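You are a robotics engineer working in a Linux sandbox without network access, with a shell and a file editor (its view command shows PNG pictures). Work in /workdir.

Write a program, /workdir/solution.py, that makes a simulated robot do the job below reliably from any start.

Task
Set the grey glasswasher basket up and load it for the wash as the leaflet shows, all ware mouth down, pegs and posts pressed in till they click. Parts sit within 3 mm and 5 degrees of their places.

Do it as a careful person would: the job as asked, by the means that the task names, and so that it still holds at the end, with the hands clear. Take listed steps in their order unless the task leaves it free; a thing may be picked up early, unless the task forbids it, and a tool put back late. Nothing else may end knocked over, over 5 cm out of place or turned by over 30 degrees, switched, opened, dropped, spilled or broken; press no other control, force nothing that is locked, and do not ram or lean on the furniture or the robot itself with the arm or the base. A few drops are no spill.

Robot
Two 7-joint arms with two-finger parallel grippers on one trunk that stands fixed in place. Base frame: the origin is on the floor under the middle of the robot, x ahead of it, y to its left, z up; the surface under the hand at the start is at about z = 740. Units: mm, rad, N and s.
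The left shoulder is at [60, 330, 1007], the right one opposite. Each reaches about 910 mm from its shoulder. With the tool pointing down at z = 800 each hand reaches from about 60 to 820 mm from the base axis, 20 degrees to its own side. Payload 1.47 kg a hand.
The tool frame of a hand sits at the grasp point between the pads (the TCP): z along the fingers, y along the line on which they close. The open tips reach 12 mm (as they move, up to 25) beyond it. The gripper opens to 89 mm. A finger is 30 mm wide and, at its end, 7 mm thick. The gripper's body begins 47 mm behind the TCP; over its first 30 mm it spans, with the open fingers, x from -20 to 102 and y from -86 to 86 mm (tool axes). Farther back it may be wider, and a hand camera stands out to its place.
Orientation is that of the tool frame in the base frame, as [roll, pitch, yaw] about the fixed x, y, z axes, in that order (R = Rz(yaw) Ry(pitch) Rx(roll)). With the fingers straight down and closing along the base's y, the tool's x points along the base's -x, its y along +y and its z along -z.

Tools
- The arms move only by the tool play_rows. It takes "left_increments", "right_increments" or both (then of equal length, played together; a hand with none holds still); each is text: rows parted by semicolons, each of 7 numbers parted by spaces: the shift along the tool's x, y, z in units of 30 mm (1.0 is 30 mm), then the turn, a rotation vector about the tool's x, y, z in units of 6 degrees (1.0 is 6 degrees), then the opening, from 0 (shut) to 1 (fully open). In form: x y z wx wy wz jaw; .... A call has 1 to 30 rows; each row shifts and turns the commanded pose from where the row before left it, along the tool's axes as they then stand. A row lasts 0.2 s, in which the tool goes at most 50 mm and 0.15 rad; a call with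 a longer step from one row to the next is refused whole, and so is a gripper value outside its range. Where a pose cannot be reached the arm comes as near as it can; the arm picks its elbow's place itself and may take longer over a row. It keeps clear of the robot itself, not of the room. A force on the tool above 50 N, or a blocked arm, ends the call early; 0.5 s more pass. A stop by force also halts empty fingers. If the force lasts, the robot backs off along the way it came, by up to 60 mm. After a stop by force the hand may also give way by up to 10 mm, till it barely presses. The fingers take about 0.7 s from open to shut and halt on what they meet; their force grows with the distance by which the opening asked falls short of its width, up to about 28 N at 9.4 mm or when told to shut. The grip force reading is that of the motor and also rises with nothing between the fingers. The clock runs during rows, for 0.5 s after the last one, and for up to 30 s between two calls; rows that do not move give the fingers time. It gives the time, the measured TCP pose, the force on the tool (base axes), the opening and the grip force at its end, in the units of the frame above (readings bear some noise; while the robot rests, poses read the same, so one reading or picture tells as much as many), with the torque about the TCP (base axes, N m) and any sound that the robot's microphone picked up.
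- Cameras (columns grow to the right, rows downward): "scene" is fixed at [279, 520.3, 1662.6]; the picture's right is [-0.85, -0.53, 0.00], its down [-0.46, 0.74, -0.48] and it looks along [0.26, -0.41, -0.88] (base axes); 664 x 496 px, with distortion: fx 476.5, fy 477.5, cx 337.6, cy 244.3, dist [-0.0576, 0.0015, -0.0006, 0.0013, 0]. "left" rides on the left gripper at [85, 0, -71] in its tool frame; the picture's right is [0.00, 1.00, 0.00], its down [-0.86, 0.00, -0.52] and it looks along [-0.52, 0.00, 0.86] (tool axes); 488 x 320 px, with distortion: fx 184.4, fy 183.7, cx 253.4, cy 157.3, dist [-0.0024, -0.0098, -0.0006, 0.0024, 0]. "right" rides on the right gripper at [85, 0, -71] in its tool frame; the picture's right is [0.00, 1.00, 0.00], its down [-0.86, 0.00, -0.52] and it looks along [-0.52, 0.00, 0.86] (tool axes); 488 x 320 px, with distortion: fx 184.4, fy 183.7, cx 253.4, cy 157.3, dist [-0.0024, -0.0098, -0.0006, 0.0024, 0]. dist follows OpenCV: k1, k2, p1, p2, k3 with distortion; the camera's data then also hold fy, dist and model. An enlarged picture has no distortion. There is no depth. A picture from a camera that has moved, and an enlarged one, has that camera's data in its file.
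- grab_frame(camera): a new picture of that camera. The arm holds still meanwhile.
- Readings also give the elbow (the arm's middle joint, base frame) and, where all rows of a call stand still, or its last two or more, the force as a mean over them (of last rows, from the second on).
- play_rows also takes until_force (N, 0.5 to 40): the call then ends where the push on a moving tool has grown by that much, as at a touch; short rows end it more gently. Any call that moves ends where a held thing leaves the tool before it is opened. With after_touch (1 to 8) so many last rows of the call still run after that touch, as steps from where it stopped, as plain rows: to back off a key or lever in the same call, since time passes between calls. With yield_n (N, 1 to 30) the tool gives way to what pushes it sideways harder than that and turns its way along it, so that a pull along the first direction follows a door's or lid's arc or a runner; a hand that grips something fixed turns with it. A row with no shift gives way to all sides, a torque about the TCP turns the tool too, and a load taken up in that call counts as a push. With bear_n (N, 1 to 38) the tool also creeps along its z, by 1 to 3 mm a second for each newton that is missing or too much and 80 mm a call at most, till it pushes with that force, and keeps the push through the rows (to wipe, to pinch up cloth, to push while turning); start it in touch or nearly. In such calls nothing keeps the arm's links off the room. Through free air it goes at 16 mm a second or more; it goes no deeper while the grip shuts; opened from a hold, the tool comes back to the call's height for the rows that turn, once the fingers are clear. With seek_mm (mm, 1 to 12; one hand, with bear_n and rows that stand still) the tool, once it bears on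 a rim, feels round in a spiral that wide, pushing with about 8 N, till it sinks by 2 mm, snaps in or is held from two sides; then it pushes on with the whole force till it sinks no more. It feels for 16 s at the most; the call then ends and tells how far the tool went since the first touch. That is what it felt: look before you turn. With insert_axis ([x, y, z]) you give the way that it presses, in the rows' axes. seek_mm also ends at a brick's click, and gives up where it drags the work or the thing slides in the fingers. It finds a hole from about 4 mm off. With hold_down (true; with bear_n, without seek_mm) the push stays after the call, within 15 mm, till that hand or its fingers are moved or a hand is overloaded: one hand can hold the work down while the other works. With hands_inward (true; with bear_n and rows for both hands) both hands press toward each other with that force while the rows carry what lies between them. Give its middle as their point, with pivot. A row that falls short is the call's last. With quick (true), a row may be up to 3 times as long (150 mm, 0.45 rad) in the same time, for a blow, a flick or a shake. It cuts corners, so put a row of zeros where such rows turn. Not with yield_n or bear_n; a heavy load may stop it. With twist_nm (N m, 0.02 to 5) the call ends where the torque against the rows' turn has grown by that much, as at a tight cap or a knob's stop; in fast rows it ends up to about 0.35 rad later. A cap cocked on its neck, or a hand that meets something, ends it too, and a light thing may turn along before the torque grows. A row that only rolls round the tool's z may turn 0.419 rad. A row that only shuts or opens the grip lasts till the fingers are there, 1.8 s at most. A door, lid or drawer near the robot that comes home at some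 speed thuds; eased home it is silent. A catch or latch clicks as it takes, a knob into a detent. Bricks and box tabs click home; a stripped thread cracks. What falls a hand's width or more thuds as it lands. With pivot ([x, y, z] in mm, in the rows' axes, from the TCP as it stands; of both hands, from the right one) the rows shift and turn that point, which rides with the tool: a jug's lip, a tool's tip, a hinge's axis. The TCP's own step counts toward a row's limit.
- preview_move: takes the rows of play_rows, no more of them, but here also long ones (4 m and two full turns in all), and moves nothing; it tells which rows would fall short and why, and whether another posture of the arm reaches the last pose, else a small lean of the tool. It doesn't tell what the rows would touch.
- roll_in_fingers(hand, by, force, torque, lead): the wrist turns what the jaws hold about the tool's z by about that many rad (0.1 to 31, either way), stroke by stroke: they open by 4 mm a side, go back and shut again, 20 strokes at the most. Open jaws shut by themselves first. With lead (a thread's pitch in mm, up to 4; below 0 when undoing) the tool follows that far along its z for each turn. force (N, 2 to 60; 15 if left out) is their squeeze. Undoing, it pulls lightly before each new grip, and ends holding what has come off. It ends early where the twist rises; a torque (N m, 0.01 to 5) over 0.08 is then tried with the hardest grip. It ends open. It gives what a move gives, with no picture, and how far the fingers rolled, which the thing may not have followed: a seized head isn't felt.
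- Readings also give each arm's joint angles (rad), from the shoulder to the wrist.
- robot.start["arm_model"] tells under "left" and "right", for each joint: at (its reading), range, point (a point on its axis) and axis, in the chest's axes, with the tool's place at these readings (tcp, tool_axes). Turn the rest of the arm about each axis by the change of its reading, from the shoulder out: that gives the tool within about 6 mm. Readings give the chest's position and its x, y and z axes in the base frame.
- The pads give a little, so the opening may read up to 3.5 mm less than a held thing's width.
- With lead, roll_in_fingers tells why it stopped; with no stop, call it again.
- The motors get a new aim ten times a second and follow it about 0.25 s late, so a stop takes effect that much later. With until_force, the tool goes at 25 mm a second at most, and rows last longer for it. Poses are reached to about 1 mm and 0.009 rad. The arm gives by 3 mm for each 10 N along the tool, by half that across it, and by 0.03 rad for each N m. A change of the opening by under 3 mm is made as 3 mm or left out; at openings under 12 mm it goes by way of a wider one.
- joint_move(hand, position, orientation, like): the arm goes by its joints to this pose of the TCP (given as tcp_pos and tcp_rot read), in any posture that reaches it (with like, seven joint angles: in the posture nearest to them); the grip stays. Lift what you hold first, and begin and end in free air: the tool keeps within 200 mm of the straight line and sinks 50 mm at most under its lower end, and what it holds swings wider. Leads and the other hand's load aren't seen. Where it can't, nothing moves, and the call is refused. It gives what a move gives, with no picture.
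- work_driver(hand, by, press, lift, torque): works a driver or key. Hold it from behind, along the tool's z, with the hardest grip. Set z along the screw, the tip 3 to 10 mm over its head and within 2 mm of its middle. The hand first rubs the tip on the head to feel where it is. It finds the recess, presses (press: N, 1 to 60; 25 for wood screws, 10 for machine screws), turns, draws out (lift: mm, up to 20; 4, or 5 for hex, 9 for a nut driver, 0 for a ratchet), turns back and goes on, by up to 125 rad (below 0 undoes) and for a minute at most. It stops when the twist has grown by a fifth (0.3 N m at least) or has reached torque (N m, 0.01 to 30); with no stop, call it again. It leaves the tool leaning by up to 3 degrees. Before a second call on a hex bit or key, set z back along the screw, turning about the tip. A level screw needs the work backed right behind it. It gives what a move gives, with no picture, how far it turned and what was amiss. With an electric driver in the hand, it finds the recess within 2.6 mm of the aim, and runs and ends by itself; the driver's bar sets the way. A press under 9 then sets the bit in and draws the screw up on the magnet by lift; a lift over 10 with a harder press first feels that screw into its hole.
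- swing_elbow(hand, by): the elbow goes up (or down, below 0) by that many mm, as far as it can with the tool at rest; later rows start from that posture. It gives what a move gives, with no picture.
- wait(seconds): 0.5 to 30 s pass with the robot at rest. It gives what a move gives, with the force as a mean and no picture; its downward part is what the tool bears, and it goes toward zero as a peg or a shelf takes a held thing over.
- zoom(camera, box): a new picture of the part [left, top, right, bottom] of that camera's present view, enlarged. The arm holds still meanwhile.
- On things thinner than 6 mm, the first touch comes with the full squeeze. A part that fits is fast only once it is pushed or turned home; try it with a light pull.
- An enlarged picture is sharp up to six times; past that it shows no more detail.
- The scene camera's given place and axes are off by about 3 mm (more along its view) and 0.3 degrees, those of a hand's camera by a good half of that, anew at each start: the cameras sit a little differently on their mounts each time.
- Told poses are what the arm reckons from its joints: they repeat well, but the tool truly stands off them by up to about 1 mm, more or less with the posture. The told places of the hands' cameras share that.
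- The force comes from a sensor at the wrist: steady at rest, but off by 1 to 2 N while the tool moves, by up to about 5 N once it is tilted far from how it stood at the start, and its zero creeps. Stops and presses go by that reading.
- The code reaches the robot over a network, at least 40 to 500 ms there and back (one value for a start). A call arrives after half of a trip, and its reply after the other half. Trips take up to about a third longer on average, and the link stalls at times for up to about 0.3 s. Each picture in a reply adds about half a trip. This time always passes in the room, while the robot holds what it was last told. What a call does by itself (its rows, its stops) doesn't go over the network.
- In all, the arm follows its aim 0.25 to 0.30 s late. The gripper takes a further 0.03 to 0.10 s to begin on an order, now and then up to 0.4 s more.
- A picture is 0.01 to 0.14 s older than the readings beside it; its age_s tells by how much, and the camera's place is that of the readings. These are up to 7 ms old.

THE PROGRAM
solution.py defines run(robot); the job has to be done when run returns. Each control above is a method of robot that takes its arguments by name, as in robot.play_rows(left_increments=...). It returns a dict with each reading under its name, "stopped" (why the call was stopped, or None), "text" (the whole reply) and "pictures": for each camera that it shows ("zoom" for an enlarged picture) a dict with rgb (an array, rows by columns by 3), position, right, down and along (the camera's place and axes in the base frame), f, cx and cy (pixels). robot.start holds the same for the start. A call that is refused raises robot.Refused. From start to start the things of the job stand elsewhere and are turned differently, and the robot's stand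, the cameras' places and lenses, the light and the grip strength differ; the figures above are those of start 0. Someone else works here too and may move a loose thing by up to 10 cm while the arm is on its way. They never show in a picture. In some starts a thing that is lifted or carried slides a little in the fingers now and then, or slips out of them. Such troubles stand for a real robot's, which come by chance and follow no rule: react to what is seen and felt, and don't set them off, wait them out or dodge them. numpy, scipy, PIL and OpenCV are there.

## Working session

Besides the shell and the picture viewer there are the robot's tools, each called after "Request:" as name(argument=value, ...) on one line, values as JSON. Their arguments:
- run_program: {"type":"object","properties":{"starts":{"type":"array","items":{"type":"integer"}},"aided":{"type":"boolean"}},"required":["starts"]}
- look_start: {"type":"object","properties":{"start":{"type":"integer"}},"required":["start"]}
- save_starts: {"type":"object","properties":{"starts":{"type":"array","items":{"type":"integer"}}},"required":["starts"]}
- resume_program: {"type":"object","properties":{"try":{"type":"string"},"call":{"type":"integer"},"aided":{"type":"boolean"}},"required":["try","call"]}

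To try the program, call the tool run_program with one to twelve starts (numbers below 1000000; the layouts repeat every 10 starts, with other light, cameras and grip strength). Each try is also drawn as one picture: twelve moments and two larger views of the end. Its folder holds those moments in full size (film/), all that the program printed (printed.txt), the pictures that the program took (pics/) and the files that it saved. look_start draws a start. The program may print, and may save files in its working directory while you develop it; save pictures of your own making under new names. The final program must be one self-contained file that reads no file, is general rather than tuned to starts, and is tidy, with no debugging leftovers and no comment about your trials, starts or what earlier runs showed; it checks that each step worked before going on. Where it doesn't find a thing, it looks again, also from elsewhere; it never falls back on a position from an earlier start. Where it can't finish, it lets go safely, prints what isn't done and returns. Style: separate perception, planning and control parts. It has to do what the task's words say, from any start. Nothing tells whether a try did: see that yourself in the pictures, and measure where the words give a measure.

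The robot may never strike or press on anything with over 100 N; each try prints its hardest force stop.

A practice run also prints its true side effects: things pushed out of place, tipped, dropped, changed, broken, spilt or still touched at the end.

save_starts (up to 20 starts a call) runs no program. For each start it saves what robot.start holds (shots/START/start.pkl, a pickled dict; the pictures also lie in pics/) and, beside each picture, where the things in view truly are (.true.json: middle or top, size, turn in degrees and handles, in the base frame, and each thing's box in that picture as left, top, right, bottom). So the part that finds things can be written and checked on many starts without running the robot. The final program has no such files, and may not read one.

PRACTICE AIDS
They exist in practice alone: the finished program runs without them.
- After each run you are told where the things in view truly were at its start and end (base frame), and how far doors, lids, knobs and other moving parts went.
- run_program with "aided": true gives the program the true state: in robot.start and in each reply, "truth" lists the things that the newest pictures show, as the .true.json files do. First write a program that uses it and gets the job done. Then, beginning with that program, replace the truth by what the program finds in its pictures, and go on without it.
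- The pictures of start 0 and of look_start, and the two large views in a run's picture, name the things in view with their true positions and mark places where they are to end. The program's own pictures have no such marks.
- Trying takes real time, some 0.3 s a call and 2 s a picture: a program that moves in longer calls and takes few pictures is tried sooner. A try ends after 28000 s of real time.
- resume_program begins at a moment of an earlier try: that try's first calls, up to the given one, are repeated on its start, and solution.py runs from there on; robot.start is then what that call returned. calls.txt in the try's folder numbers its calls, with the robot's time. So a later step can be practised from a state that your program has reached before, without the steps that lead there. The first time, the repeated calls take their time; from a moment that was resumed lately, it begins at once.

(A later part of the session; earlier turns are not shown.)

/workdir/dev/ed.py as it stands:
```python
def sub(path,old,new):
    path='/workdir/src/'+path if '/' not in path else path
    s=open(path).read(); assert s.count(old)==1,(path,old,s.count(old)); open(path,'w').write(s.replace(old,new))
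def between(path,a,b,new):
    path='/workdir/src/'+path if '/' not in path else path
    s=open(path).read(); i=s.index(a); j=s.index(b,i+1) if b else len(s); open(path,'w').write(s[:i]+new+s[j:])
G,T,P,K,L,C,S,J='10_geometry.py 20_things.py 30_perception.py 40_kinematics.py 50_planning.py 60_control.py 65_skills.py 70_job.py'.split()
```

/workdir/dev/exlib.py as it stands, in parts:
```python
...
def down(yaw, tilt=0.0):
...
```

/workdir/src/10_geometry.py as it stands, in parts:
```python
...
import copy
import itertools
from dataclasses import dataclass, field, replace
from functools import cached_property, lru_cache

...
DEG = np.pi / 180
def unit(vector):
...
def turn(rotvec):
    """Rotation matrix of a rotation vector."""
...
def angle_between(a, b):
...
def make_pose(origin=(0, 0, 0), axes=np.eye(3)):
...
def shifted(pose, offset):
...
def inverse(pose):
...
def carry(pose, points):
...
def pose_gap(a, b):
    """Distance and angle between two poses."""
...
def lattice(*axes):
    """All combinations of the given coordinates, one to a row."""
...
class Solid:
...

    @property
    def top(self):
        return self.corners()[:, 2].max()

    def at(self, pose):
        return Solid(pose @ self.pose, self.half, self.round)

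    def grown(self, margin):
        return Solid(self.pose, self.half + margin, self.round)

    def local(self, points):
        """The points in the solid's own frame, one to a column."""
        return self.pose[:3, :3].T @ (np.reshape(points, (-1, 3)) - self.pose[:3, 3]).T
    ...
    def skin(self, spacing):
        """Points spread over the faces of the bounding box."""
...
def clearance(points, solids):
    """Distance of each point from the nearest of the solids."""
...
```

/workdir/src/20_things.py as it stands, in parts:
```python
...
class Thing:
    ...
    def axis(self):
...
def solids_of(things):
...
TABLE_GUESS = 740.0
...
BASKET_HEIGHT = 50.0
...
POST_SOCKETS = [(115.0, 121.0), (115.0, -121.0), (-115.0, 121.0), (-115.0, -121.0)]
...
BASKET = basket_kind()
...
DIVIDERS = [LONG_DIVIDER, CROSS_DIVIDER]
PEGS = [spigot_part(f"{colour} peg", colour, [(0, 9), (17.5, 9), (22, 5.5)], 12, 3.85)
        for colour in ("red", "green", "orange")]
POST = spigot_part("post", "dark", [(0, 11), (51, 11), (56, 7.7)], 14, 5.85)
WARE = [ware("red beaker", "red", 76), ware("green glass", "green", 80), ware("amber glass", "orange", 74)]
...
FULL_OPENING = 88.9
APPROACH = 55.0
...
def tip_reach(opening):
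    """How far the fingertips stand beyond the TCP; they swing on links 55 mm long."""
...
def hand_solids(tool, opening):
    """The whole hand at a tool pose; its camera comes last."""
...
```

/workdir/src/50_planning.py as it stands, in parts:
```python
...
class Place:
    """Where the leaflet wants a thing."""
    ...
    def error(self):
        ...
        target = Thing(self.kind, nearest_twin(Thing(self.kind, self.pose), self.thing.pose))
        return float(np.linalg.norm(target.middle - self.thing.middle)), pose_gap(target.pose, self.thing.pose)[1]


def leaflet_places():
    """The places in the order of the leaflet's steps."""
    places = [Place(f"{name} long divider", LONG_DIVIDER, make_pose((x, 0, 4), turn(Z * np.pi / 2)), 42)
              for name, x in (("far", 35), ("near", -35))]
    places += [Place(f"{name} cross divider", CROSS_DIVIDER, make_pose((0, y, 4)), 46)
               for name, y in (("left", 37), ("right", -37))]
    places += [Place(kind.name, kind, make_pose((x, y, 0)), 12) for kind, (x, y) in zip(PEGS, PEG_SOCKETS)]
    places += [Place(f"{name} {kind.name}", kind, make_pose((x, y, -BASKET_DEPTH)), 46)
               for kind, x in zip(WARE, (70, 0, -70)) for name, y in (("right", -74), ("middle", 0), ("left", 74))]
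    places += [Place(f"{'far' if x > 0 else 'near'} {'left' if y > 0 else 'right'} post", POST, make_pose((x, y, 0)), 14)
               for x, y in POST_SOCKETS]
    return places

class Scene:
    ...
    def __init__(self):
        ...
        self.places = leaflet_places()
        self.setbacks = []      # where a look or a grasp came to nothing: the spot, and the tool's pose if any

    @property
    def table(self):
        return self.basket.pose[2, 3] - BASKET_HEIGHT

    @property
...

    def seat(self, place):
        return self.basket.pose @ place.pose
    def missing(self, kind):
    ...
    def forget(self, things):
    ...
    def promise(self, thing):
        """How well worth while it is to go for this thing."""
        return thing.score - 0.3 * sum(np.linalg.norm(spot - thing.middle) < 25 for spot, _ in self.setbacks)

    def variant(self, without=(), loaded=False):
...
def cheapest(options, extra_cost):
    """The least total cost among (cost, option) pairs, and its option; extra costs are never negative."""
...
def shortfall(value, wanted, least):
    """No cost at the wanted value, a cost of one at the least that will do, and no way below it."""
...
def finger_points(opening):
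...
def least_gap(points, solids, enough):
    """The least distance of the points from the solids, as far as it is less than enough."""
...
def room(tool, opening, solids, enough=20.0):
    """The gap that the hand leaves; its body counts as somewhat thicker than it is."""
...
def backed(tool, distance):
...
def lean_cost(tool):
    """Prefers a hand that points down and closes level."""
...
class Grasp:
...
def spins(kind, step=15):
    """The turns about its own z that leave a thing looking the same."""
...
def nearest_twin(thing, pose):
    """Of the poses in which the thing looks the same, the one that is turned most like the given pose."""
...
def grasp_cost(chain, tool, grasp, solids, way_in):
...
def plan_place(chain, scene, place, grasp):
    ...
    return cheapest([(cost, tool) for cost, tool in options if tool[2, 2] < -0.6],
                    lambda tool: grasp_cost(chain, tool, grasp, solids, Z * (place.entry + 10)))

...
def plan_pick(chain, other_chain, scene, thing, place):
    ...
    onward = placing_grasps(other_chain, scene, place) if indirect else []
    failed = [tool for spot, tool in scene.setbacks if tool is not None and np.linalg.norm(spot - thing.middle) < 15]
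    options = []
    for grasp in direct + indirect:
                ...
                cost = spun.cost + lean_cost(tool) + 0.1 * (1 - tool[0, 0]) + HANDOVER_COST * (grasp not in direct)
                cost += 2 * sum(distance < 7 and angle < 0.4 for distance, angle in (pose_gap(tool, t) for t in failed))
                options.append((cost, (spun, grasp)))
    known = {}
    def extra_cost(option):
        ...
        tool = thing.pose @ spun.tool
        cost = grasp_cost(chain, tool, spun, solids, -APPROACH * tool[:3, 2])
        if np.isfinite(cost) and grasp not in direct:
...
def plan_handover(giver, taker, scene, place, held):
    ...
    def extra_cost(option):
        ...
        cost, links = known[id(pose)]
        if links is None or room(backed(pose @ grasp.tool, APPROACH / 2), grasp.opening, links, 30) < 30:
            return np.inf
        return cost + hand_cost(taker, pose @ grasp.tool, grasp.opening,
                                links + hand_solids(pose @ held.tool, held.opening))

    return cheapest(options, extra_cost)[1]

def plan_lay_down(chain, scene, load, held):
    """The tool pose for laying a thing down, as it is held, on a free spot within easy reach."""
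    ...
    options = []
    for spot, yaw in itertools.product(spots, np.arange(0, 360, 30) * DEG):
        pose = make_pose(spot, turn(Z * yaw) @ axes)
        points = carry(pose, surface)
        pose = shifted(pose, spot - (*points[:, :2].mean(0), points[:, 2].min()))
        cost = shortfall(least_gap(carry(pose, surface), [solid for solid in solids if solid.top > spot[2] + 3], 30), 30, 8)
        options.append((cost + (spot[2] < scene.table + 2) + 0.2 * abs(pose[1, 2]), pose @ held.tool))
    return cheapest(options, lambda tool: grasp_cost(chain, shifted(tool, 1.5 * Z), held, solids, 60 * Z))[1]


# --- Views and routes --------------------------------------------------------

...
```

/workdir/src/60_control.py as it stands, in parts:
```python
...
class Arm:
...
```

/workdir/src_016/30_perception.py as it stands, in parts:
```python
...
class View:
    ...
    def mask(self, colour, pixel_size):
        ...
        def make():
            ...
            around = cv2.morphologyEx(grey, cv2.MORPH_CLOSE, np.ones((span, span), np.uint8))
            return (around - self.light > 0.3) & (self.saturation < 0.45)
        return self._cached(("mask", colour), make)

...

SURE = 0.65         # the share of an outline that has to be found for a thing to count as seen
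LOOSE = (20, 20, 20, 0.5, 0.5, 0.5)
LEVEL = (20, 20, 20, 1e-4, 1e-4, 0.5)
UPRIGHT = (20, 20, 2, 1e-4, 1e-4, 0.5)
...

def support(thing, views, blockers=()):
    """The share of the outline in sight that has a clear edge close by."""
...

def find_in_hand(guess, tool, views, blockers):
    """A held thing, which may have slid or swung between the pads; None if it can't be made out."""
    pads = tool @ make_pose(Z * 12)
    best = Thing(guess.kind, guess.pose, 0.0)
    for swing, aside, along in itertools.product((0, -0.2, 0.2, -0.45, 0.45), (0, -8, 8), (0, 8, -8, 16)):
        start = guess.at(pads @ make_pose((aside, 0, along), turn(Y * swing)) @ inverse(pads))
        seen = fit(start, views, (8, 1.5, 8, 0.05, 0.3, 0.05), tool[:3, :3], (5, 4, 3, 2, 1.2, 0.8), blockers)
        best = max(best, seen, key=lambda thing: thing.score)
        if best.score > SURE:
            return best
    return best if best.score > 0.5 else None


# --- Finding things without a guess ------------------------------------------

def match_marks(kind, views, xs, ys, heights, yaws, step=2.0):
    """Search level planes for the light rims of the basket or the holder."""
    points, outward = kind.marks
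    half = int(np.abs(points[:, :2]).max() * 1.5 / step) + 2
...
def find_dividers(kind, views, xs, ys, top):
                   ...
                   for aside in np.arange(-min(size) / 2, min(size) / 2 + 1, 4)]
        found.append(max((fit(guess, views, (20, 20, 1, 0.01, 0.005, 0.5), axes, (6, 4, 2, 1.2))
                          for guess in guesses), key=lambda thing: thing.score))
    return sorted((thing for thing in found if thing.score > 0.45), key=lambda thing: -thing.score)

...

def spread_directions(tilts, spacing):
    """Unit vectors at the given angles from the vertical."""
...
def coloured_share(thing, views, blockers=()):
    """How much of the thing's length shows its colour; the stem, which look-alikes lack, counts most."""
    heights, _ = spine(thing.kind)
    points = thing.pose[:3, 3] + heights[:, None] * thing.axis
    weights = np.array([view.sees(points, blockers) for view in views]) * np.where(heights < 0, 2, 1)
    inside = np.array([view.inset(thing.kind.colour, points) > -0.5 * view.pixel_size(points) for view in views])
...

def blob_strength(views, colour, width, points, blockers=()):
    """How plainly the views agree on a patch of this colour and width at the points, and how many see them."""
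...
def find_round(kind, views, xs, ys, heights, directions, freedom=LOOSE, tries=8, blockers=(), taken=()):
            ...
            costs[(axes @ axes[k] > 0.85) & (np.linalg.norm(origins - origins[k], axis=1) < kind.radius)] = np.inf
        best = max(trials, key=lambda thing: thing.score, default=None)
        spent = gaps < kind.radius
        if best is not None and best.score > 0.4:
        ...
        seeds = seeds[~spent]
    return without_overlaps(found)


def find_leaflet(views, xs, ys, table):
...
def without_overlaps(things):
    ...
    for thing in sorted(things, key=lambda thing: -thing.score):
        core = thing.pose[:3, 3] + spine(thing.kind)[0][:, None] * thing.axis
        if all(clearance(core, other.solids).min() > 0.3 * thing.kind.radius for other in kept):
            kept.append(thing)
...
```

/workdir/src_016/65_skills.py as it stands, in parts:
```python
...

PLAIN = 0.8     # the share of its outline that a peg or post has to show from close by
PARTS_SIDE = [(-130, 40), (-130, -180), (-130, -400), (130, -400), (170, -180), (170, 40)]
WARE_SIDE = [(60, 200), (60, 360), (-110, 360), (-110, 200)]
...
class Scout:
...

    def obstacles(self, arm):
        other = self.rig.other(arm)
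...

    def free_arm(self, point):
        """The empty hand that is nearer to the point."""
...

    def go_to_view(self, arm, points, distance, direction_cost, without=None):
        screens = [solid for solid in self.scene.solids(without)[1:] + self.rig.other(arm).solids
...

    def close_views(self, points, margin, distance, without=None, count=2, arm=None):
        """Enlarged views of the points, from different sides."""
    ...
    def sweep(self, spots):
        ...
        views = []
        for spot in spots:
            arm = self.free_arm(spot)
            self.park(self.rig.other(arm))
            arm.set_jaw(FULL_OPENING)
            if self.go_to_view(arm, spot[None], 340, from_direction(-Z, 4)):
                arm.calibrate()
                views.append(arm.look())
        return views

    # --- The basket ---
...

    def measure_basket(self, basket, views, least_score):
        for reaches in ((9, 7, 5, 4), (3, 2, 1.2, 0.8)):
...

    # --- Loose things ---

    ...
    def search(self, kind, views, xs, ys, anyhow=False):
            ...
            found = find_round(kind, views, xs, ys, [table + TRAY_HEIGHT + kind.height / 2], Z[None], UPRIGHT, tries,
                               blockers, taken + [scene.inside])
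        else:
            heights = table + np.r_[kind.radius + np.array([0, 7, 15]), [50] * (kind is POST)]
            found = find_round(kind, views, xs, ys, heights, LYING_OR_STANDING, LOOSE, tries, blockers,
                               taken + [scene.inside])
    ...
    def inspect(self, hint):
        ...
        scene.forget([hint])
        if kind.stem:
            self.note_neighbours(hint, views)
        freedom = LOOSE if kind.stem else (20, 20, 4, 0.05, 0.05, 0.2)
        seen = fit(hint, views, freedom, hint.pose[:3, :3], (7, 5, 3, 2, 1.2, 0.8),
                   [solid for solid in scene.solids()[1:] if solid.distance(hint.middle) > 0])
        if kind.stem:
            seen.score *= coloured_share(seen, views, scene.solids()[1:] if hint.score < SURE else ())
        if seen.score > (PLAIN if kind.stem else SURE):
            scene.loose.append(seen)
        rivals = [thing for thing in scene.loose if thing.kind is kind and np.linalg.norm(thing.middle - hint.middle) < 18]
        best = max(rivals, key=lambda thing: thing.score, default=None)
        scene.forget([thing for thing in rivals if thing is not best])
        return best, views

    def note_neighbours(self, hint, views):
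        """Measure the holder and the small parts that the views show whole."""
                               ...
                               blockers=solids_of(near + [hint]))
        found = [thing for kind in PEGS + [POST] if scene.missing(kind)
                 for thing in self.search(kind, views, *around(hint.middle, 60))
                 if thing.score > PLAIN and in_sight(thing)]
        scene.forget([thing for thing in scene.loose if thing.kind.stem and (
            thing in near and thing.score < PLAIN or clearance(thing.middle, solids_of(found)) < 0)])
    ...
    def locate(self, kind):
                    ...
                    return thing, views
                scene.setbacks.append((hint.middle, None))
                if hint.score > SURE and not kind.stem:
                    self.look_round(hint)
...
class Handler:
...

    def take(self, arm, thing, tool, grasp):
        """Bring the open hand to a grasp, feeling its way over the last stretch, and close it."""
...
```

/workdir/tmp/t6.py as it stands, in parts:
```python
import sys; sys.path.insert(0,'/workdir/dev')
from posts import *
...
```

```bash
cd /workdir/dev && cat > /tmp/p2.py <<'E'
import sys; sys.path.insert(0,'/workdir/dev')
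from ed import *
sub(G,"import itertools\n","import itertools\nfrom contextlib import contextmanager\n")
# ---------- perception
sub(P,'''            return (around - self.light > 0.3) & (self.saturation < 0.45)
''','''            dark = (around - self.light > 0.3) & (self.saturation < 0.45)
            glints, count = ndimage.label(~dark)
            widths = ndimage.maximum(ndimage.distance_transform_edt(~dark), glints, np.arange(count + 1))
            return dark | (2 * widths * pixel_size < 6)[glints]
''')
sub(P,'''SURE = 0.65         # the share of an outline that has to be found for a thing to count as seen
''','''SURE = 0.65         # the share of an outline that has to be found for a thing to count as seen
PLAIN = 0.8         # the same for a peg, which has look-alikes
''')
sub(P,'''def support(thing, views, blockers=()):''','''def steady_fit(thing, views, tight, loose, frame=np.eye(3), reaches=(4, 3, 2, 1.2, 0.8), blockers=()):
    """Fit with the tight freedom, and with the loose one only where that is clearly better."""
    steady = fit(thing, views, tight, frame, reaches, blockers)
    if steady.score > 1 - CLEARLY:
        return steady
    free = fit(thing, views, loose, frame, reaches, blockers)
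    return free if free.score > steady.score + CLEARLY else steady


def best_of(things):
    return max(things, key=lambda thing: thing.score, default=None)


def proven(thing):
    return thing.score > (PLAIN if thing.kind in PEGS else SURE)


def support(thing, views, blockers=()):''')
sub(P,"LOOSE = (20,","CLEARLY = 0.1       # the gain in that share that tells one fit from another\nLOOSE = (20,")
between(P,"def find_in_hand(","# --- Finding things without",'''def find_in_hand(guess, tool, views, blockers):
    """A held thing, which may have slid or swung between the pads; None if it can't be made out."""
    pads, frame = tool @ make_pose(Z * 12), tool[:3, :3]
    best = Thing(guess.kind, guess.pose, 0.0)
    if not guess.kind.stem:
        best = fit(guess, views, (0.7, 0.7, 1, 0.002, 0.002, 0.003), frame, blockers=blockers)
    to_beat = best.score + CLEARLY
    for swing, aside, along in itertools.product((0, -0.2, 0.2, -0.45, 0.45), (0, -8, 8), (0, 8, -8, 16)):
        start = guess.at(pads @ make_pose((aside, 0, along), turn(Y * swing)) @ inverse(pads))
        seen = fit(start, views, (8, 1.5, 8, 0.05, 0.3, 0.05), frame, (5, 4, 3, 2, 1.2, 0.8), blockers)
        if seen.score > to_beat:
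            best, to_beat = seen, seen.score
        if best.score > SURE:
            return best
    return best if best.score > 0.5 else None


''')
sub(P,'''        found.append(max((fit(guess, views, (20, 20, 1, 0.01, 0.005, 0.5), axes, (6, 4, 2, 1.2))
                          for guess in guesses), key=lambda thing: thing.score))
''','''        found.append(best_of(fit(guess, views, (20, 20, 1, 0.01, 0.005, 0.5), axes, (6, 4, 2, 1.2))
                             for guess in guesses))
''')
sub(P,"        best = max(trials, key=lambda thing: thing.score, default=None)\n","        best = best_of(trials)\n")
sub(P,'''def blob_strength(''','''def refit_spigot(thing, views, blockers):
    """Fit a peg or post also from a little along its length and end for end, where a fit may stick."""
    kind, trials = thing.kind, []
    end_for_end = make_pose(Z * (kind.height - kind.stem[0]), turn(X * np.pi))
    for start in [make_pose(Z * slide) for slide in (0, -3.5, 3.5)] + [end_for_end]:
        trials.append(fit(Thing(kind, thing.pose @ start), views, blockers=blockers))
        trials[-1].score *= coloured_share(trials[-1], views, blockers)
    return best_of(trials)


def blob_strength(''')
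sub(P,'''        core = thing.pose[:3, 3] + spine(thing.kind)[0][:, None] * thing.axis
        if all(clearance(core, other.solids).min() > 0.3 * thing.kind.radius for other in kept):''','''        if all(clearance(core(thing), other.solids).min() > 0.3 * thing.kind.radius for other in kept):''')
sub(P,'''def spread_directions(''','''def core(thing):
    """The middles of those balls."""
    return thing.pose[:3, 3] + spine(thing.kind)[0][:, None] * thing.axis


def spread_directions(''')
sub(P,'''    heights, _ = spine(thing.kind)
    points = thing.pose[:3, 3] + heights[:, None] * thing.axis
''','''    heights, points = spine(thing.kind)[0], core(thing)
''')
# ---------- planning
sub(L,'''        return float(np.linalg.norm(target.middle - self.thing.middle)), pose_gap(target.pose, self.thing.pose)[1]
''','''        return float(np.linalg.norm(target.middle - self.thing.middle)), pose_gap(target.pose, self.thing.pose)[1]

    @property
    def done(self):
        if self.thing is None:
            return False
        distance, angle = self.error
        allowed = 1.5 if self.kind.stem else min(2.0 + 0.3 * self.tries, 2.9)
        return self.clicked or distance < allowed and angle < 4 * DEG
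''')
sub(L,'''    places += [Place(f"{'far' if x > 0 else 'near'} {'left' if y > 0 else 'right'} post", POST, make_pose((x, y, 0)), 14)
               for x, y in POST_SOCKETS]
''','''    places += [Place(f"{name} post", POST, make_pose((x, y, 0)), 14)
               for name, (x, y) in zip(("far left", "far right", "near left", "near right"), POST_SOCKETS)]
''')
sub(L,'''        self.setbacks = []      # where a look or a grasp came to nothing: the spot, and the tool's pose if any
''','''        self.vacated = []       # things as they stood before they were picked up
        self.misses = []        # spots where a look or a grasp came to nothing
        self.failed_tools = []  # tool poses at which a step went wrong
''')
sub(L,'''    def seat(self, place):''','''    @property
    def skyline(self):
        """The height of the basket with its load."""
        return max(solid.top for solid in solids_of([self.basket] + self.placed))

    def admits(self, thing):
        """Whether a round thing could truly be there, and not in the table, the basket or its load."""
        radii = spine(thing.kind)[1]
        gaps = clearance(core(thing), solids_of([self.basket] + self.placed)) - radii
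        return gaps.min() > -5.5 and (core(thing)[:, 2] - radii).min() > self.table - 8

    def seat(self, place):''')
sub(L,'''        return thing.score - 0.3 * sum(np.linalg.norm(spot - thing.middle) < 25 for spot, _ in self.setbacks)
''','''        return thing.score - 0.3 * sum(np.linalg.norm(spot - thing.middle) < 25 for spot in self.misses)

    def risk(self, tool):
        """The extra cost of a tool pose that is like those at which a step went wrong."""
        near = [other for other in self.failed_tools if np.linalg.norm((other - tool)[:3, 3]) < 8]
        return 2 * sum(pose_gap(other, tool)[1] < 0.4 for other in near)
''')
sub(L,'''                    lambda tool: grasp_cost(chain, tool, grasp, solids, Z * (place.entry + 10)))''','''                    lambda tool: scene.risk(tool) + grasp_cost(chain, tool, grasp, solids, Z * (place.entry + 10)))''')
sub(L,'''    failed = [tool for spot, tool in scene.setbacks if tool is not None and np.linalg.norm(spot - thing.middle) < 15]
''','')
sub(L,'''                cost += 2 * sum(distance < 7 and angle < 0.4 for distance, angle in (pose_gap(tool, t) for t in failed))
''','')
sub(L,'''        cost = grasp_cost(chain, tool, spun, solids, -APPROACH * tool[:3, 2])''','''        cost = scene.risk(tool) + grasp_cost(chain, tool, spun, solids, -APPROACH * tool[:3, 2])''')
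sub(L,'''        if links is None or room(backed(pose @ grasp.tool, APPROACH / 2), grasp.opening, links, 30) < 30:
            return np.inf
        return cost + hand_cost(taker, pose @ grasp.tool, grasp.opening,
                                links + hand_solids(pose @ held.tool, held.opening))
''','''        tool = pose @ grasp.tool
        if links is None or room(backed(tool, APPROACH / 2), grasp.opening, links, 30) < 30:
            return np.inf
        cost += hand_cost(taker, tool, grasp.opening, links + hand_solids(pose @ held.tool, held.opening))
        return cost + scene.risk(tool)
''')
between(L,"def plan_lay_down(","# --- Views and routes",'''def resting_poses(scene, load):
    """The (cost, pose) pairs for leaving a held thing where one like it stood, or on a free spot as it hangs."""
    kind = load.kind
    pairs = [(0.0, thing.pose @ make_pose(axes=turn(Z * spin))) for thing in scene.vacated for spin in spins(kind, 30)
             if not kind.stem and (thing.kind is kind or thing.kind in WARE and kind in WARE)]
    if kind in DIVIDERS:
        return pairs
    spots = list(carry(scene.basket.pose, lattice((-170, -140), np.arange(-90, 91, 45), [-BASKET_HEIGHT])))
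    if scene.holder:
        spots += list(carry(scene.holder.pose, lattice(np.arange(25, 126, 25), (-25, 0, 25), [0])))
    level = unit(load.axis * (1, 1, 0)) if abs(load.axis[2]) < 0.7 else Z * np.sign(load.axis[2])
    axes = turn(unit(np.cross(load.axis, level)) * angle_between(load.axis, level)) @ load.pose[:3, :3]
    for spot, yaw in itertools.product(spots, np.arange(0, 360, 30) * DEG):
        pose = make_pose(spot, turn(Z * yaw) @ axes)
        points = carry(pose, np.vstack(kind.pieces))
        pose = shifted(pose, spot - (*points[:, :2].mean(0), points[:, 2].min()))
        solids = [solid for solid in scene.solids() if solid.top > spot[2] + 3] if yaw == 0 else solids
        cost = shortfall(least_gap(Thing(kind, pose).skin(6), solids, 30), 30, 8)
        pairs.append((cost + (spot[2] < scene.table + 2) + 0.2 * abs(pose[1, 2]), pose))
    return pairs


def plan_lay_down(chain, scene, load, held):
    """The tool pose for laying a thing down as it is held, within easy reach."""
    solids, things = scene.solids(), solids_of(thing for thing in scene.loose if proven(thing))
    options = [(cost + 0.1 * lean_cost(pose @ held.tool), pose @ held.tool) for cost, pose in resting_poses(scene, load)
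               if least_gap(Thing(load.kind, pose).skin(12), things, 2) > 1]
    return cheapest(options, lambda tool: scene.risk(tool)
                    + grasp_cost(chain, shifted(tool, 1.5 * Z), held, solids, 60 * Z))[1]


''')
sub(L,'''    for spot, yaw in itertools.product(spots, np.arange(0, 360, 30) * DEG):
        pose = make_pose(spot, turn(Z * yaw) @ axes)
        points = carry(pose, np.vstack(kind.pieces))
        pose = shifted(pose, spot - (*points[:, :2].mean(0), points[:, 2].min()))
        solids = [solid for solid in scene.solids() if solid.top > spot[2] + 3] if yaw == 0 else solids
        cost = shortfall(least_gap(Thing(kind, pose).skin(6), solids, 30), 30, 8)
        pairs.append((cost + (spot[2] < scene.table + 2) + 0.2 * abs(pose[1, 2]), pose))
''','''    for spot in spots:
        solids = [solid for solid in scene.solids() if solid.top > spot[2] + 3]
        for yaw in np.arange(0, 360, 30) * DEG:
            pose = make_pose(spot, turn(Z * yaw) @ axes)
            points = carry(pose, np.vstack(kind.pieces))
            pose = shifted(pose, spot - (*points[:, :2].mean(0), points[:, 2].min()))
            cost = shortfall(least_gap(Thing(kind, pose).skin(6), solids, 30), 30, 8)
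            pairs.append((cost + (spot[2] < scene.table + 2) + 0.2 * abs(pose[1, 2]), pose))
''')
# ---------- scout
sub(S,'''PLAIN = 0.8     # the share of its outline that a peg or post has to show from close by
''','')
between(S,"    def obstacles(self, arm):","    def free_arm(",'''    def other_arm(self, arm):
        """The solids of the other arm and of what it holds."""
        other = self.rig.other(arm)
        return other.solids + (other.load.solids if other.held else [])

    def route(self, arm, goal):
        router = Router(arm.chain, arm.joints, arm.opening, arm.held, self.scene.solids(), self.other_arm(arm))
        poses = router.plan(arm.aim, goal, self.scene.table)
        return poses if poses and (self.rig.other(arm).parked or not arm.would_meet_itself(poses)) else None

    def travel(self, arm, goal):
        poses = self.route(arm, goal)
        if poses is None:
            raise Blocked(f"there is no free way for the {arm.side} hand")
        arm.follow(poses)

    def park(self, arm):
        """Bring an arm to its rest, and into its usual posture if it has strayed from that."""
        if not arm.parked:
            self.travel(arm, arm.rest)
        shoulder, elbow, forearm = arm.joints[[0, 2, 4]]
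        if not arm.held and not (abs(shoulder) < 1 and -0.45 < elbow < 1.1 and abs(forearm) < 1):
            arm.change_posture(arm.rest)

''')
between(S,"    def go_to_view(","    def close_views(",'''    def go_to_view(self, arm, points, distance, direction_cost, without=None, keep_clear=()):
        """Bring a hand's camera to where it sees the points; tells whether that could be done."""
        screens = [solid for solid in self.scene.solids(without)[1:] + self.rig.other(arm).solids
                   if solid.distance(points).min() < distance]
        barred = []
        while len(barred) < 4:
            pose = plan_view(arm.chain, arm.pose, arm.opening, self.scene.solids(), [*self.other_arm(arm), *keep_clear],
                             points, distance, direction_cost, screens, barred)
            if pose is None:
                break
            poses = self.route(arm, pose)
            if poses:
                arm.follow(poses)
                return True
            barred.append(pose)
        return False

''')
sub(L,'''        return self.basket.pose[2, 3] - BASKET_HEIGHT
''','''        return self.basket.pose[2, 3] - BASKET_HEIGHT if self.basket else TABLE_GUESS
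''')
between(S,"    def measure_basket(","    # --- Loose things",'''    def measure_basket(self, guess, views, least_score):
        trials = []
        for rise in (0, -4, 4):
            basket = Thing(BASKET, shifted(guess.pose, Z * rise))
            for reaches in ((9, 7, 5, 4), (3, 2, 1.2, 0.8)):
                load = [place.thing.at(basket.pose) for place in self.scene.places if place.thing]
                basket = fit(basket, views, LEVEL, reaches=reaches, blockers=solids_of(load + self.scene.loose))
            trials.append(basket)
        basket = best_of(trials)
        if basket.score > least_score:
            self.scene.basket = basket
        return basket.score > least_score

''')
sub(S,'''        return without_overlaps(found)

''','''        return without_overlaps(filter(scene.admits, found))

''')
between(S,'''        if kind.stem:
            self.note_neighbours(hint, views)''','''        scene.forget([thing for thing in rivals if''','''        if kind.stem:
            self.note_neighbours(hint, views)
        frame, reaches = hint.pose[:3, :3], (7, 5, 3, 2, 1.2, 0.8)
        blockers = [solid for solid in scene.solids()[1:] if solid.distance(hint.middle) > 0]
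        if kind.stem:
            seen = refit_spigot(fit(hint, views, LOOSE, frame, reaches, blockers), views, blockers)
        else:
            seen = steady_fit(hint, views, (20, 20, 1, 0.002, 0.002, 0.2), (20, 20, 4, 0.05, 0.05, 0.2), frame, reaches,
                              blockers)
        if proven(seen) and (kind in DIVIDERS or scene.admits(seen)):
            scene.loose.append(seen)
        rivals = [thing for thing in scene.loose
                  if thing.kind is kind and np.linalg.norm(thing.middle - hint.middle) < 18 and proven(thing)]
        best = best_of(rivals)
''')
sub(S,'''        found = [thing for kind in PEGS + [POST] if scene.missing(kind)
                 for thing in self.search(kind, views, *around(hint.middle, 60))
                 if thing.score > PLAIN and in_sight(thing)]
''','''        found = [thing for kind in PEGS + [POST] if scene.missing(kind)
                 for thing in self.search(kind, views, *around(hint.middle, 60)) if proven(thing) and in_sight(thing)]
''')
sub(S,'''                               taken + [scene.inside])
        if anyhow:''','''                               taken + [scene.inside])
            found = [best_of([thing, refit_spigot(thing, views, blockers)]) if 0.5 < thing.score < 0.9 else thing
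                     for thing in found]
        if anyhow:''')
sub(S,'''                scene.setbacks.append((hint.middle, None))
                if hint.score > SURE and not kind.stem:''','''                scene.misses.append(hint.middle)
                if hint.score > (PLAIN if kind.stem else SURE):''')
between(S,"    def take(self, arm",None,'''    @contextmanager
    def venture(self, tool):
        """Remembers the tool pose if the step goes wrong, so that another is tried next."""
        try:
            yield
        except Trouble:
            self.scene.failed_tools.append(tool)
            raise

    def take(self, arm, thing, tool, grasp):
        """Feel the way in to a grasp and close the hand; tells whether the thing is between the fingers."""
        arm.settle(backed(tool, 30))
        if arm.feel(30 * tool[:3, 2], 4) > 27:
            arm.set_jaw(0)
            if max(grasp.width - 5, EMPTY_GRIP) < arm.opening < grasp.width + 2.5:
                arm.held = thing.at(inverse(arm.pose))
                return True
            arm.set_jaw(grasp.opening)
        arm.move(backed(tool, APPROACH))
        return False

    def best_pick(self, scene, thing, place):
        """The grasp and the arm for picking a thing up; the grasp is None if there is no way."""
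        plans = [(*plan_pick(arm.chain, self.rig.other(arm).chain, scene, thing, place), arm) for arm in self.rig.arms]
        return min(plans, key=lambda plan: plan[0])[1:]

    def pick(self, thing, views, grasp, arm):
        scene = self.scene
        self.scout.park(self.rig.other(arm))
        arm.set_jaw(grasp.opening)
        with self.venture(thing.pose @ grasp.tool):
            self.scout.travel(arm, backed(thing.pose @ grasp.tool, APPROACH))
            view, blockers = arm.look(thing.corners, 8), scene.solids(thing)[1:]
            freedom = (2, 2, 2, 0.03, 0.03, 0.03) if thing.kind.stem else (2, 2, 0.5, 0.002, 0.002, 0.01)
            seen = fit(thing, views + [view], freedom, reaches=(2.5, 1.5, 1), blockers=blockers)
            if support(seen, [view], blockers) < 0.45:
                raise Astray("is no longer where it was", thing)
            if not self.take(arm, seen, seen.pose @ grasp.tool, grasp):
                raise Astray("did not come between the fingers", thing)
        scene.forget([thing])
        scene.vacated.append(seen)
        arm.feel(Z * 24, 20, 4)

    def take_back(self, place):
        """Look again at a thing that sits badly, and lift it out if it does."""
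        scene = self.scene
        views = self.scout.close_views(place.thing.at(scene.basket.pose).corners, 22, 250, place)
        self.measure(place, self.registered(views))
        if place.done:
            return
        thing, seated = place.thing.at(scene.basket.pose), place.thing
        place.thing, place.tries = None, place.tries + 1
        if thing.score < 0.4:
            raise Astray("is not in its place", thing)
        try:
            grasp, arm = self.best_pick(scene, thing, place)
            if grasp is None:
                raise Trouble("it sits badly and can't be taken out")
            self.pick(thing, views, grasp, arm)
            scene.vacated.pop()
        except Trouble as trouble:
            place.thing = seated
            raise Trouble(str(trouble)) from trouble

    def check_load(self, arm, views):
        """Measure how the thing sits in the fingers."""
        load = find_in_hand(arm.load, arm.pose, views, self.scene.solids()[1:])
        if load is None:
            arm.check_grip()
            raise Trouble(f"the {arm.held.kind.name} can't be made out in the hand")
        arm.held = load.at(inverse(arm.pose))

    def hand_over(self, giver, pose, grasp):
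        taker, kind = self.rig.other(giver), giver.held.kind
        self.scout.park(taker)
        with self.venture(pose @ grasp.tool):
            self.scout.travel(giver, pose @ giver.grasp.tool)
            taker.set_jaw(grasp.opening)
            self.scout.travel(taker, backed(pose @ grasp.tool, APPROACH))
            self.check_load(giver, [arm.look(giver.load.corners, 12) for arm in (giver, taker)])
            tool = nearest_twin(giver.load, pose) @ grasp.tool
            if least_gap(carry(tool, finger_points(round(grasp.width))), giver.solids, 3) < 0:
                raise Trouble(f"the {kind.name} has shifted in the fingers")
            if not self.take(taker, giver.load, tool, grasp):
                raise Trouble(f"the {kind.name} could not be taken over")
        giver.held = None
        giver.set_jaw(max(giver.opening, 2 * kind.radius if kind.stem else 0) + 12)
        giver.move(backed(giver.aim, APPROACH))
        self.check_load(taker, [arm.look(taker.load.corners, 12) for arm in (giver, taker)])
        self.scout.park(giver)

    def lay_down(self, arm):
        """Put the held thing on a free spot."""
        tool = plan_lay_down(arm.chain, self.scene, arm.load, arm.grasp)
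        if tool is None:
            raise Trouble("there is no free spot")
        self.scout.park(self.rig.other(arm))
        with self.venture(tool):
            self.scout.travel(arm, shifted(tool, Z * 25))
        arm.settle(shifted(tool, Z * 20))
        arm.feel(-Z * 27, 3)
        self.scene.loose.append(Thing(arm.held.kind, arm.load.pose, 1.0))
        self.let_go(arm)

    def let_go(self, arm):
        arm.held = None
        arm.set_jaw(arm.opening + 10)
        arm.move(within_reach(arm.chain, shifted(arm.aim, Z * APPROACH)))

    # --- At the basket ---

    def registered(self, views, load=()):
        """Those of the views that show the basket in its place, each made to agree with it."""
        scene = self.scene
        views = [view for view in views if register(view, scene.basket, solids_of([*scene.placed, *load]))]
        if not views:
            raise Astray("is not where it was", scene.basket)
        return views

    def height_left(self, arm, place):
        return arm.load.pose[2, 3] - self.scene.seat(place)[2, 3]

    def seating_tool(self, arm, place):
        """The tool pose that puts the held thing on its seat."""
        return nearest_twin(Thing(place.kind, self.scene.seat(place)), arm.load.pose) @ arm.grasp.tool

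    def hover(self, arm, place, tool):
        """Hold the thing over its seat, clear of the basket's load; returns the arms that can watch it."""
        scout, watcher = self.scout, self.rig.other(arm)
        seated = arm.held.at(tool)
        rise = max(place.entry + 20, self.scene.skyline + 10 - seated.corners[:, 2].min())
        scout.park(watcher)
        scout.travel(arm, within_reach(arm.chain, shifted(tool, Z * rise)))
        watcher.set_jaw(FULL_OPENING)
        watching = scout.go_to_view(watcher, seated.skin(25) + Z * (place.entry + 14), 200 if place.kind.stem else 280,
                                    side_view(seated, tool), keep_clear=arm.solids_at(tool))
        return [arm, watcher] if watching else [arm]

    def line_up(self, arm, place, lookers):
        """Measure the held thing against the basket, and bring it close over its seat."""
        mouth = self.scene.seat(place)[:3, 3] + Z * place.entry / 2
        for _ in range(4):
            points = np.vstack([arm.load.corners, mouth])
            self.check_load(arm, self.registered([looker.look(points, 22) for looker in lookers], [arm.load]))
            tool = self.seating_tool(arm, place)
            if pose_gap(tool, arm.pose)[1] > 0.12 or room(tool, arm.opening, self.scene.solids(place), 2) < -1:
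                raise Trouble(f"the {place.kind.name} has shifted in the fingers")
            aside = np.abs(arm.held.at(tool).corners - arm.load.corners)[:, :2].max()
            if aside < 0.8 and self.height_left(arm, place) < place.entry + 22:
                break
            arm.settle(shifted(tool, Z * (place.entry + 8)))

    def lower(self, arm, place, short_by):
        """Lower the thing by feel, trying a little to each side where it catches; tells whether it got down."""
        for aside in (0 * X, 1.3 * X, -2.6 * X, 1.3 * (X + Y), -2.6 * Y):
            if aside.any():
                arm.play([shifted(arm.aim, arm.load.pose[:3, :3] @ aside + Z * 2.5)])
            arm.feel(-Z * (self.height_left(arm, place) - short_by), 5)
            if self.height_left(arm, place) < max(short_by, 0) + 2:
                return True
        return False

    def insert(self, arm, place):
        """Bring the lined-up thing down on its seat; tells whether it went in."""
        if place.kind in DIVIDERS:
            return self.lower(arm, place, -2)
        if place.kind in WARE:
            if not self.lower(arm, place, 3):
                return False
            arm.settle(self.seating_tool(arm, place))
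            return True
        arm.feel(-Z * (self.height_left(arm, place) + 3), 5)
        if self.height_left(arm, place) < place.entry + 2:
            arm.press(self.height_left(arm, place) + 1.5, 30)
        return self.height_left(arm, place) < place.entry - 4

    def seat(self, arm, place, tool):
        """Put the held thing in its place, and measure how it sits."""
        scene, clicks = self.scene, self.rig.clicks
        with self.venture(tool):
            lookers = self.hover(arm, place, tool)
            self.line_up(arm, place, lookers)
            if not self.insert(arm, place):
                arm.feel(Z * (place.entry + 10 - self.height_left(arm, place)), 25, 4)
                raise Trouble("it did not go in")
        place.thing, tool = arm.load.at(inverse(scene.basket.pose)), arm.aim
        place.clicked = bool(place.kind.stem) and self.rig.clicks > clicks
        self.let_go(arm)
        self.measure(place, self.place_views(place, lookers))
        if place.kind.stem and not place.clicked:
            self.press_home(arm, place, tool)
            place.clicked = self.rig.clicks > clicks
            self.measure(place, self.place_views(place, lookers))
        self.scout.park(self.rig.other(arm))

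    def press_home(self, arm, place, tool):
        """Press on the top of a peg or post with the shut fingers."""
        thing = place.thing.at(self.scene.basket.pose)
        top = carry(thing.pose, Z * thing.kind.height)
        arm.set_jaw(0)
        arm.settle(make_pose(top + Z * 10 - tool[:3, 2] * tip_reach(0), tool[:3, :3]))
        arm.feel(-Z * 16, 4)
        place.thing.pose[2, 3] -= arm.press(place.entry + 2, 39)
        arm.move(within_reach(arm.chain, shifted(arm.aim, Z * 35)))
        arm.set_jaw(50)

    def place_views(self, place, lookers):
        corners = place.thing.at(self.scene.basket.pose).corners
        return self.registered([looker.look(corners, 22) for looker in lookers])

    def measure(self, place, views):
        """Measure how a thing sits in the basket."""
        scene, kind = self.scene, place.kind
        thing, blockers = place.thing.at(scene.basket.pose), scene.solids(place)[1:]
        reaches = (6, 4, 3, 2, 1.2, 0.8)
        if kind in WARE:
            standing = Thing(kind, shifted(scene.seat(place), (thing.middle - scene.seat(place)[:3, 3]) * (1, 1, 0)))
            seen = steady_fit(standing, views, (5, 5, 0.3, 0.001, 0.001, 0.1), (5, 5, 5, 0.05, 0.05, 0.1),
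                              reaches=reaches, blockers=blockers)
        else:
            freedom = (5, 5, 5, 0.004, 0.004, 0.1) if kind.stem else (0.2, 3, 0.5, 0.03, 0.005, 0.03)
            seen = fit(thing, views, freedom, thing.pose[:3, :3], reaches, blockers)
        place.thing = seen.at(inverse(scene.basket.pose))

''')
E
python /tmp/p2.py
```

```text
(no output)
```

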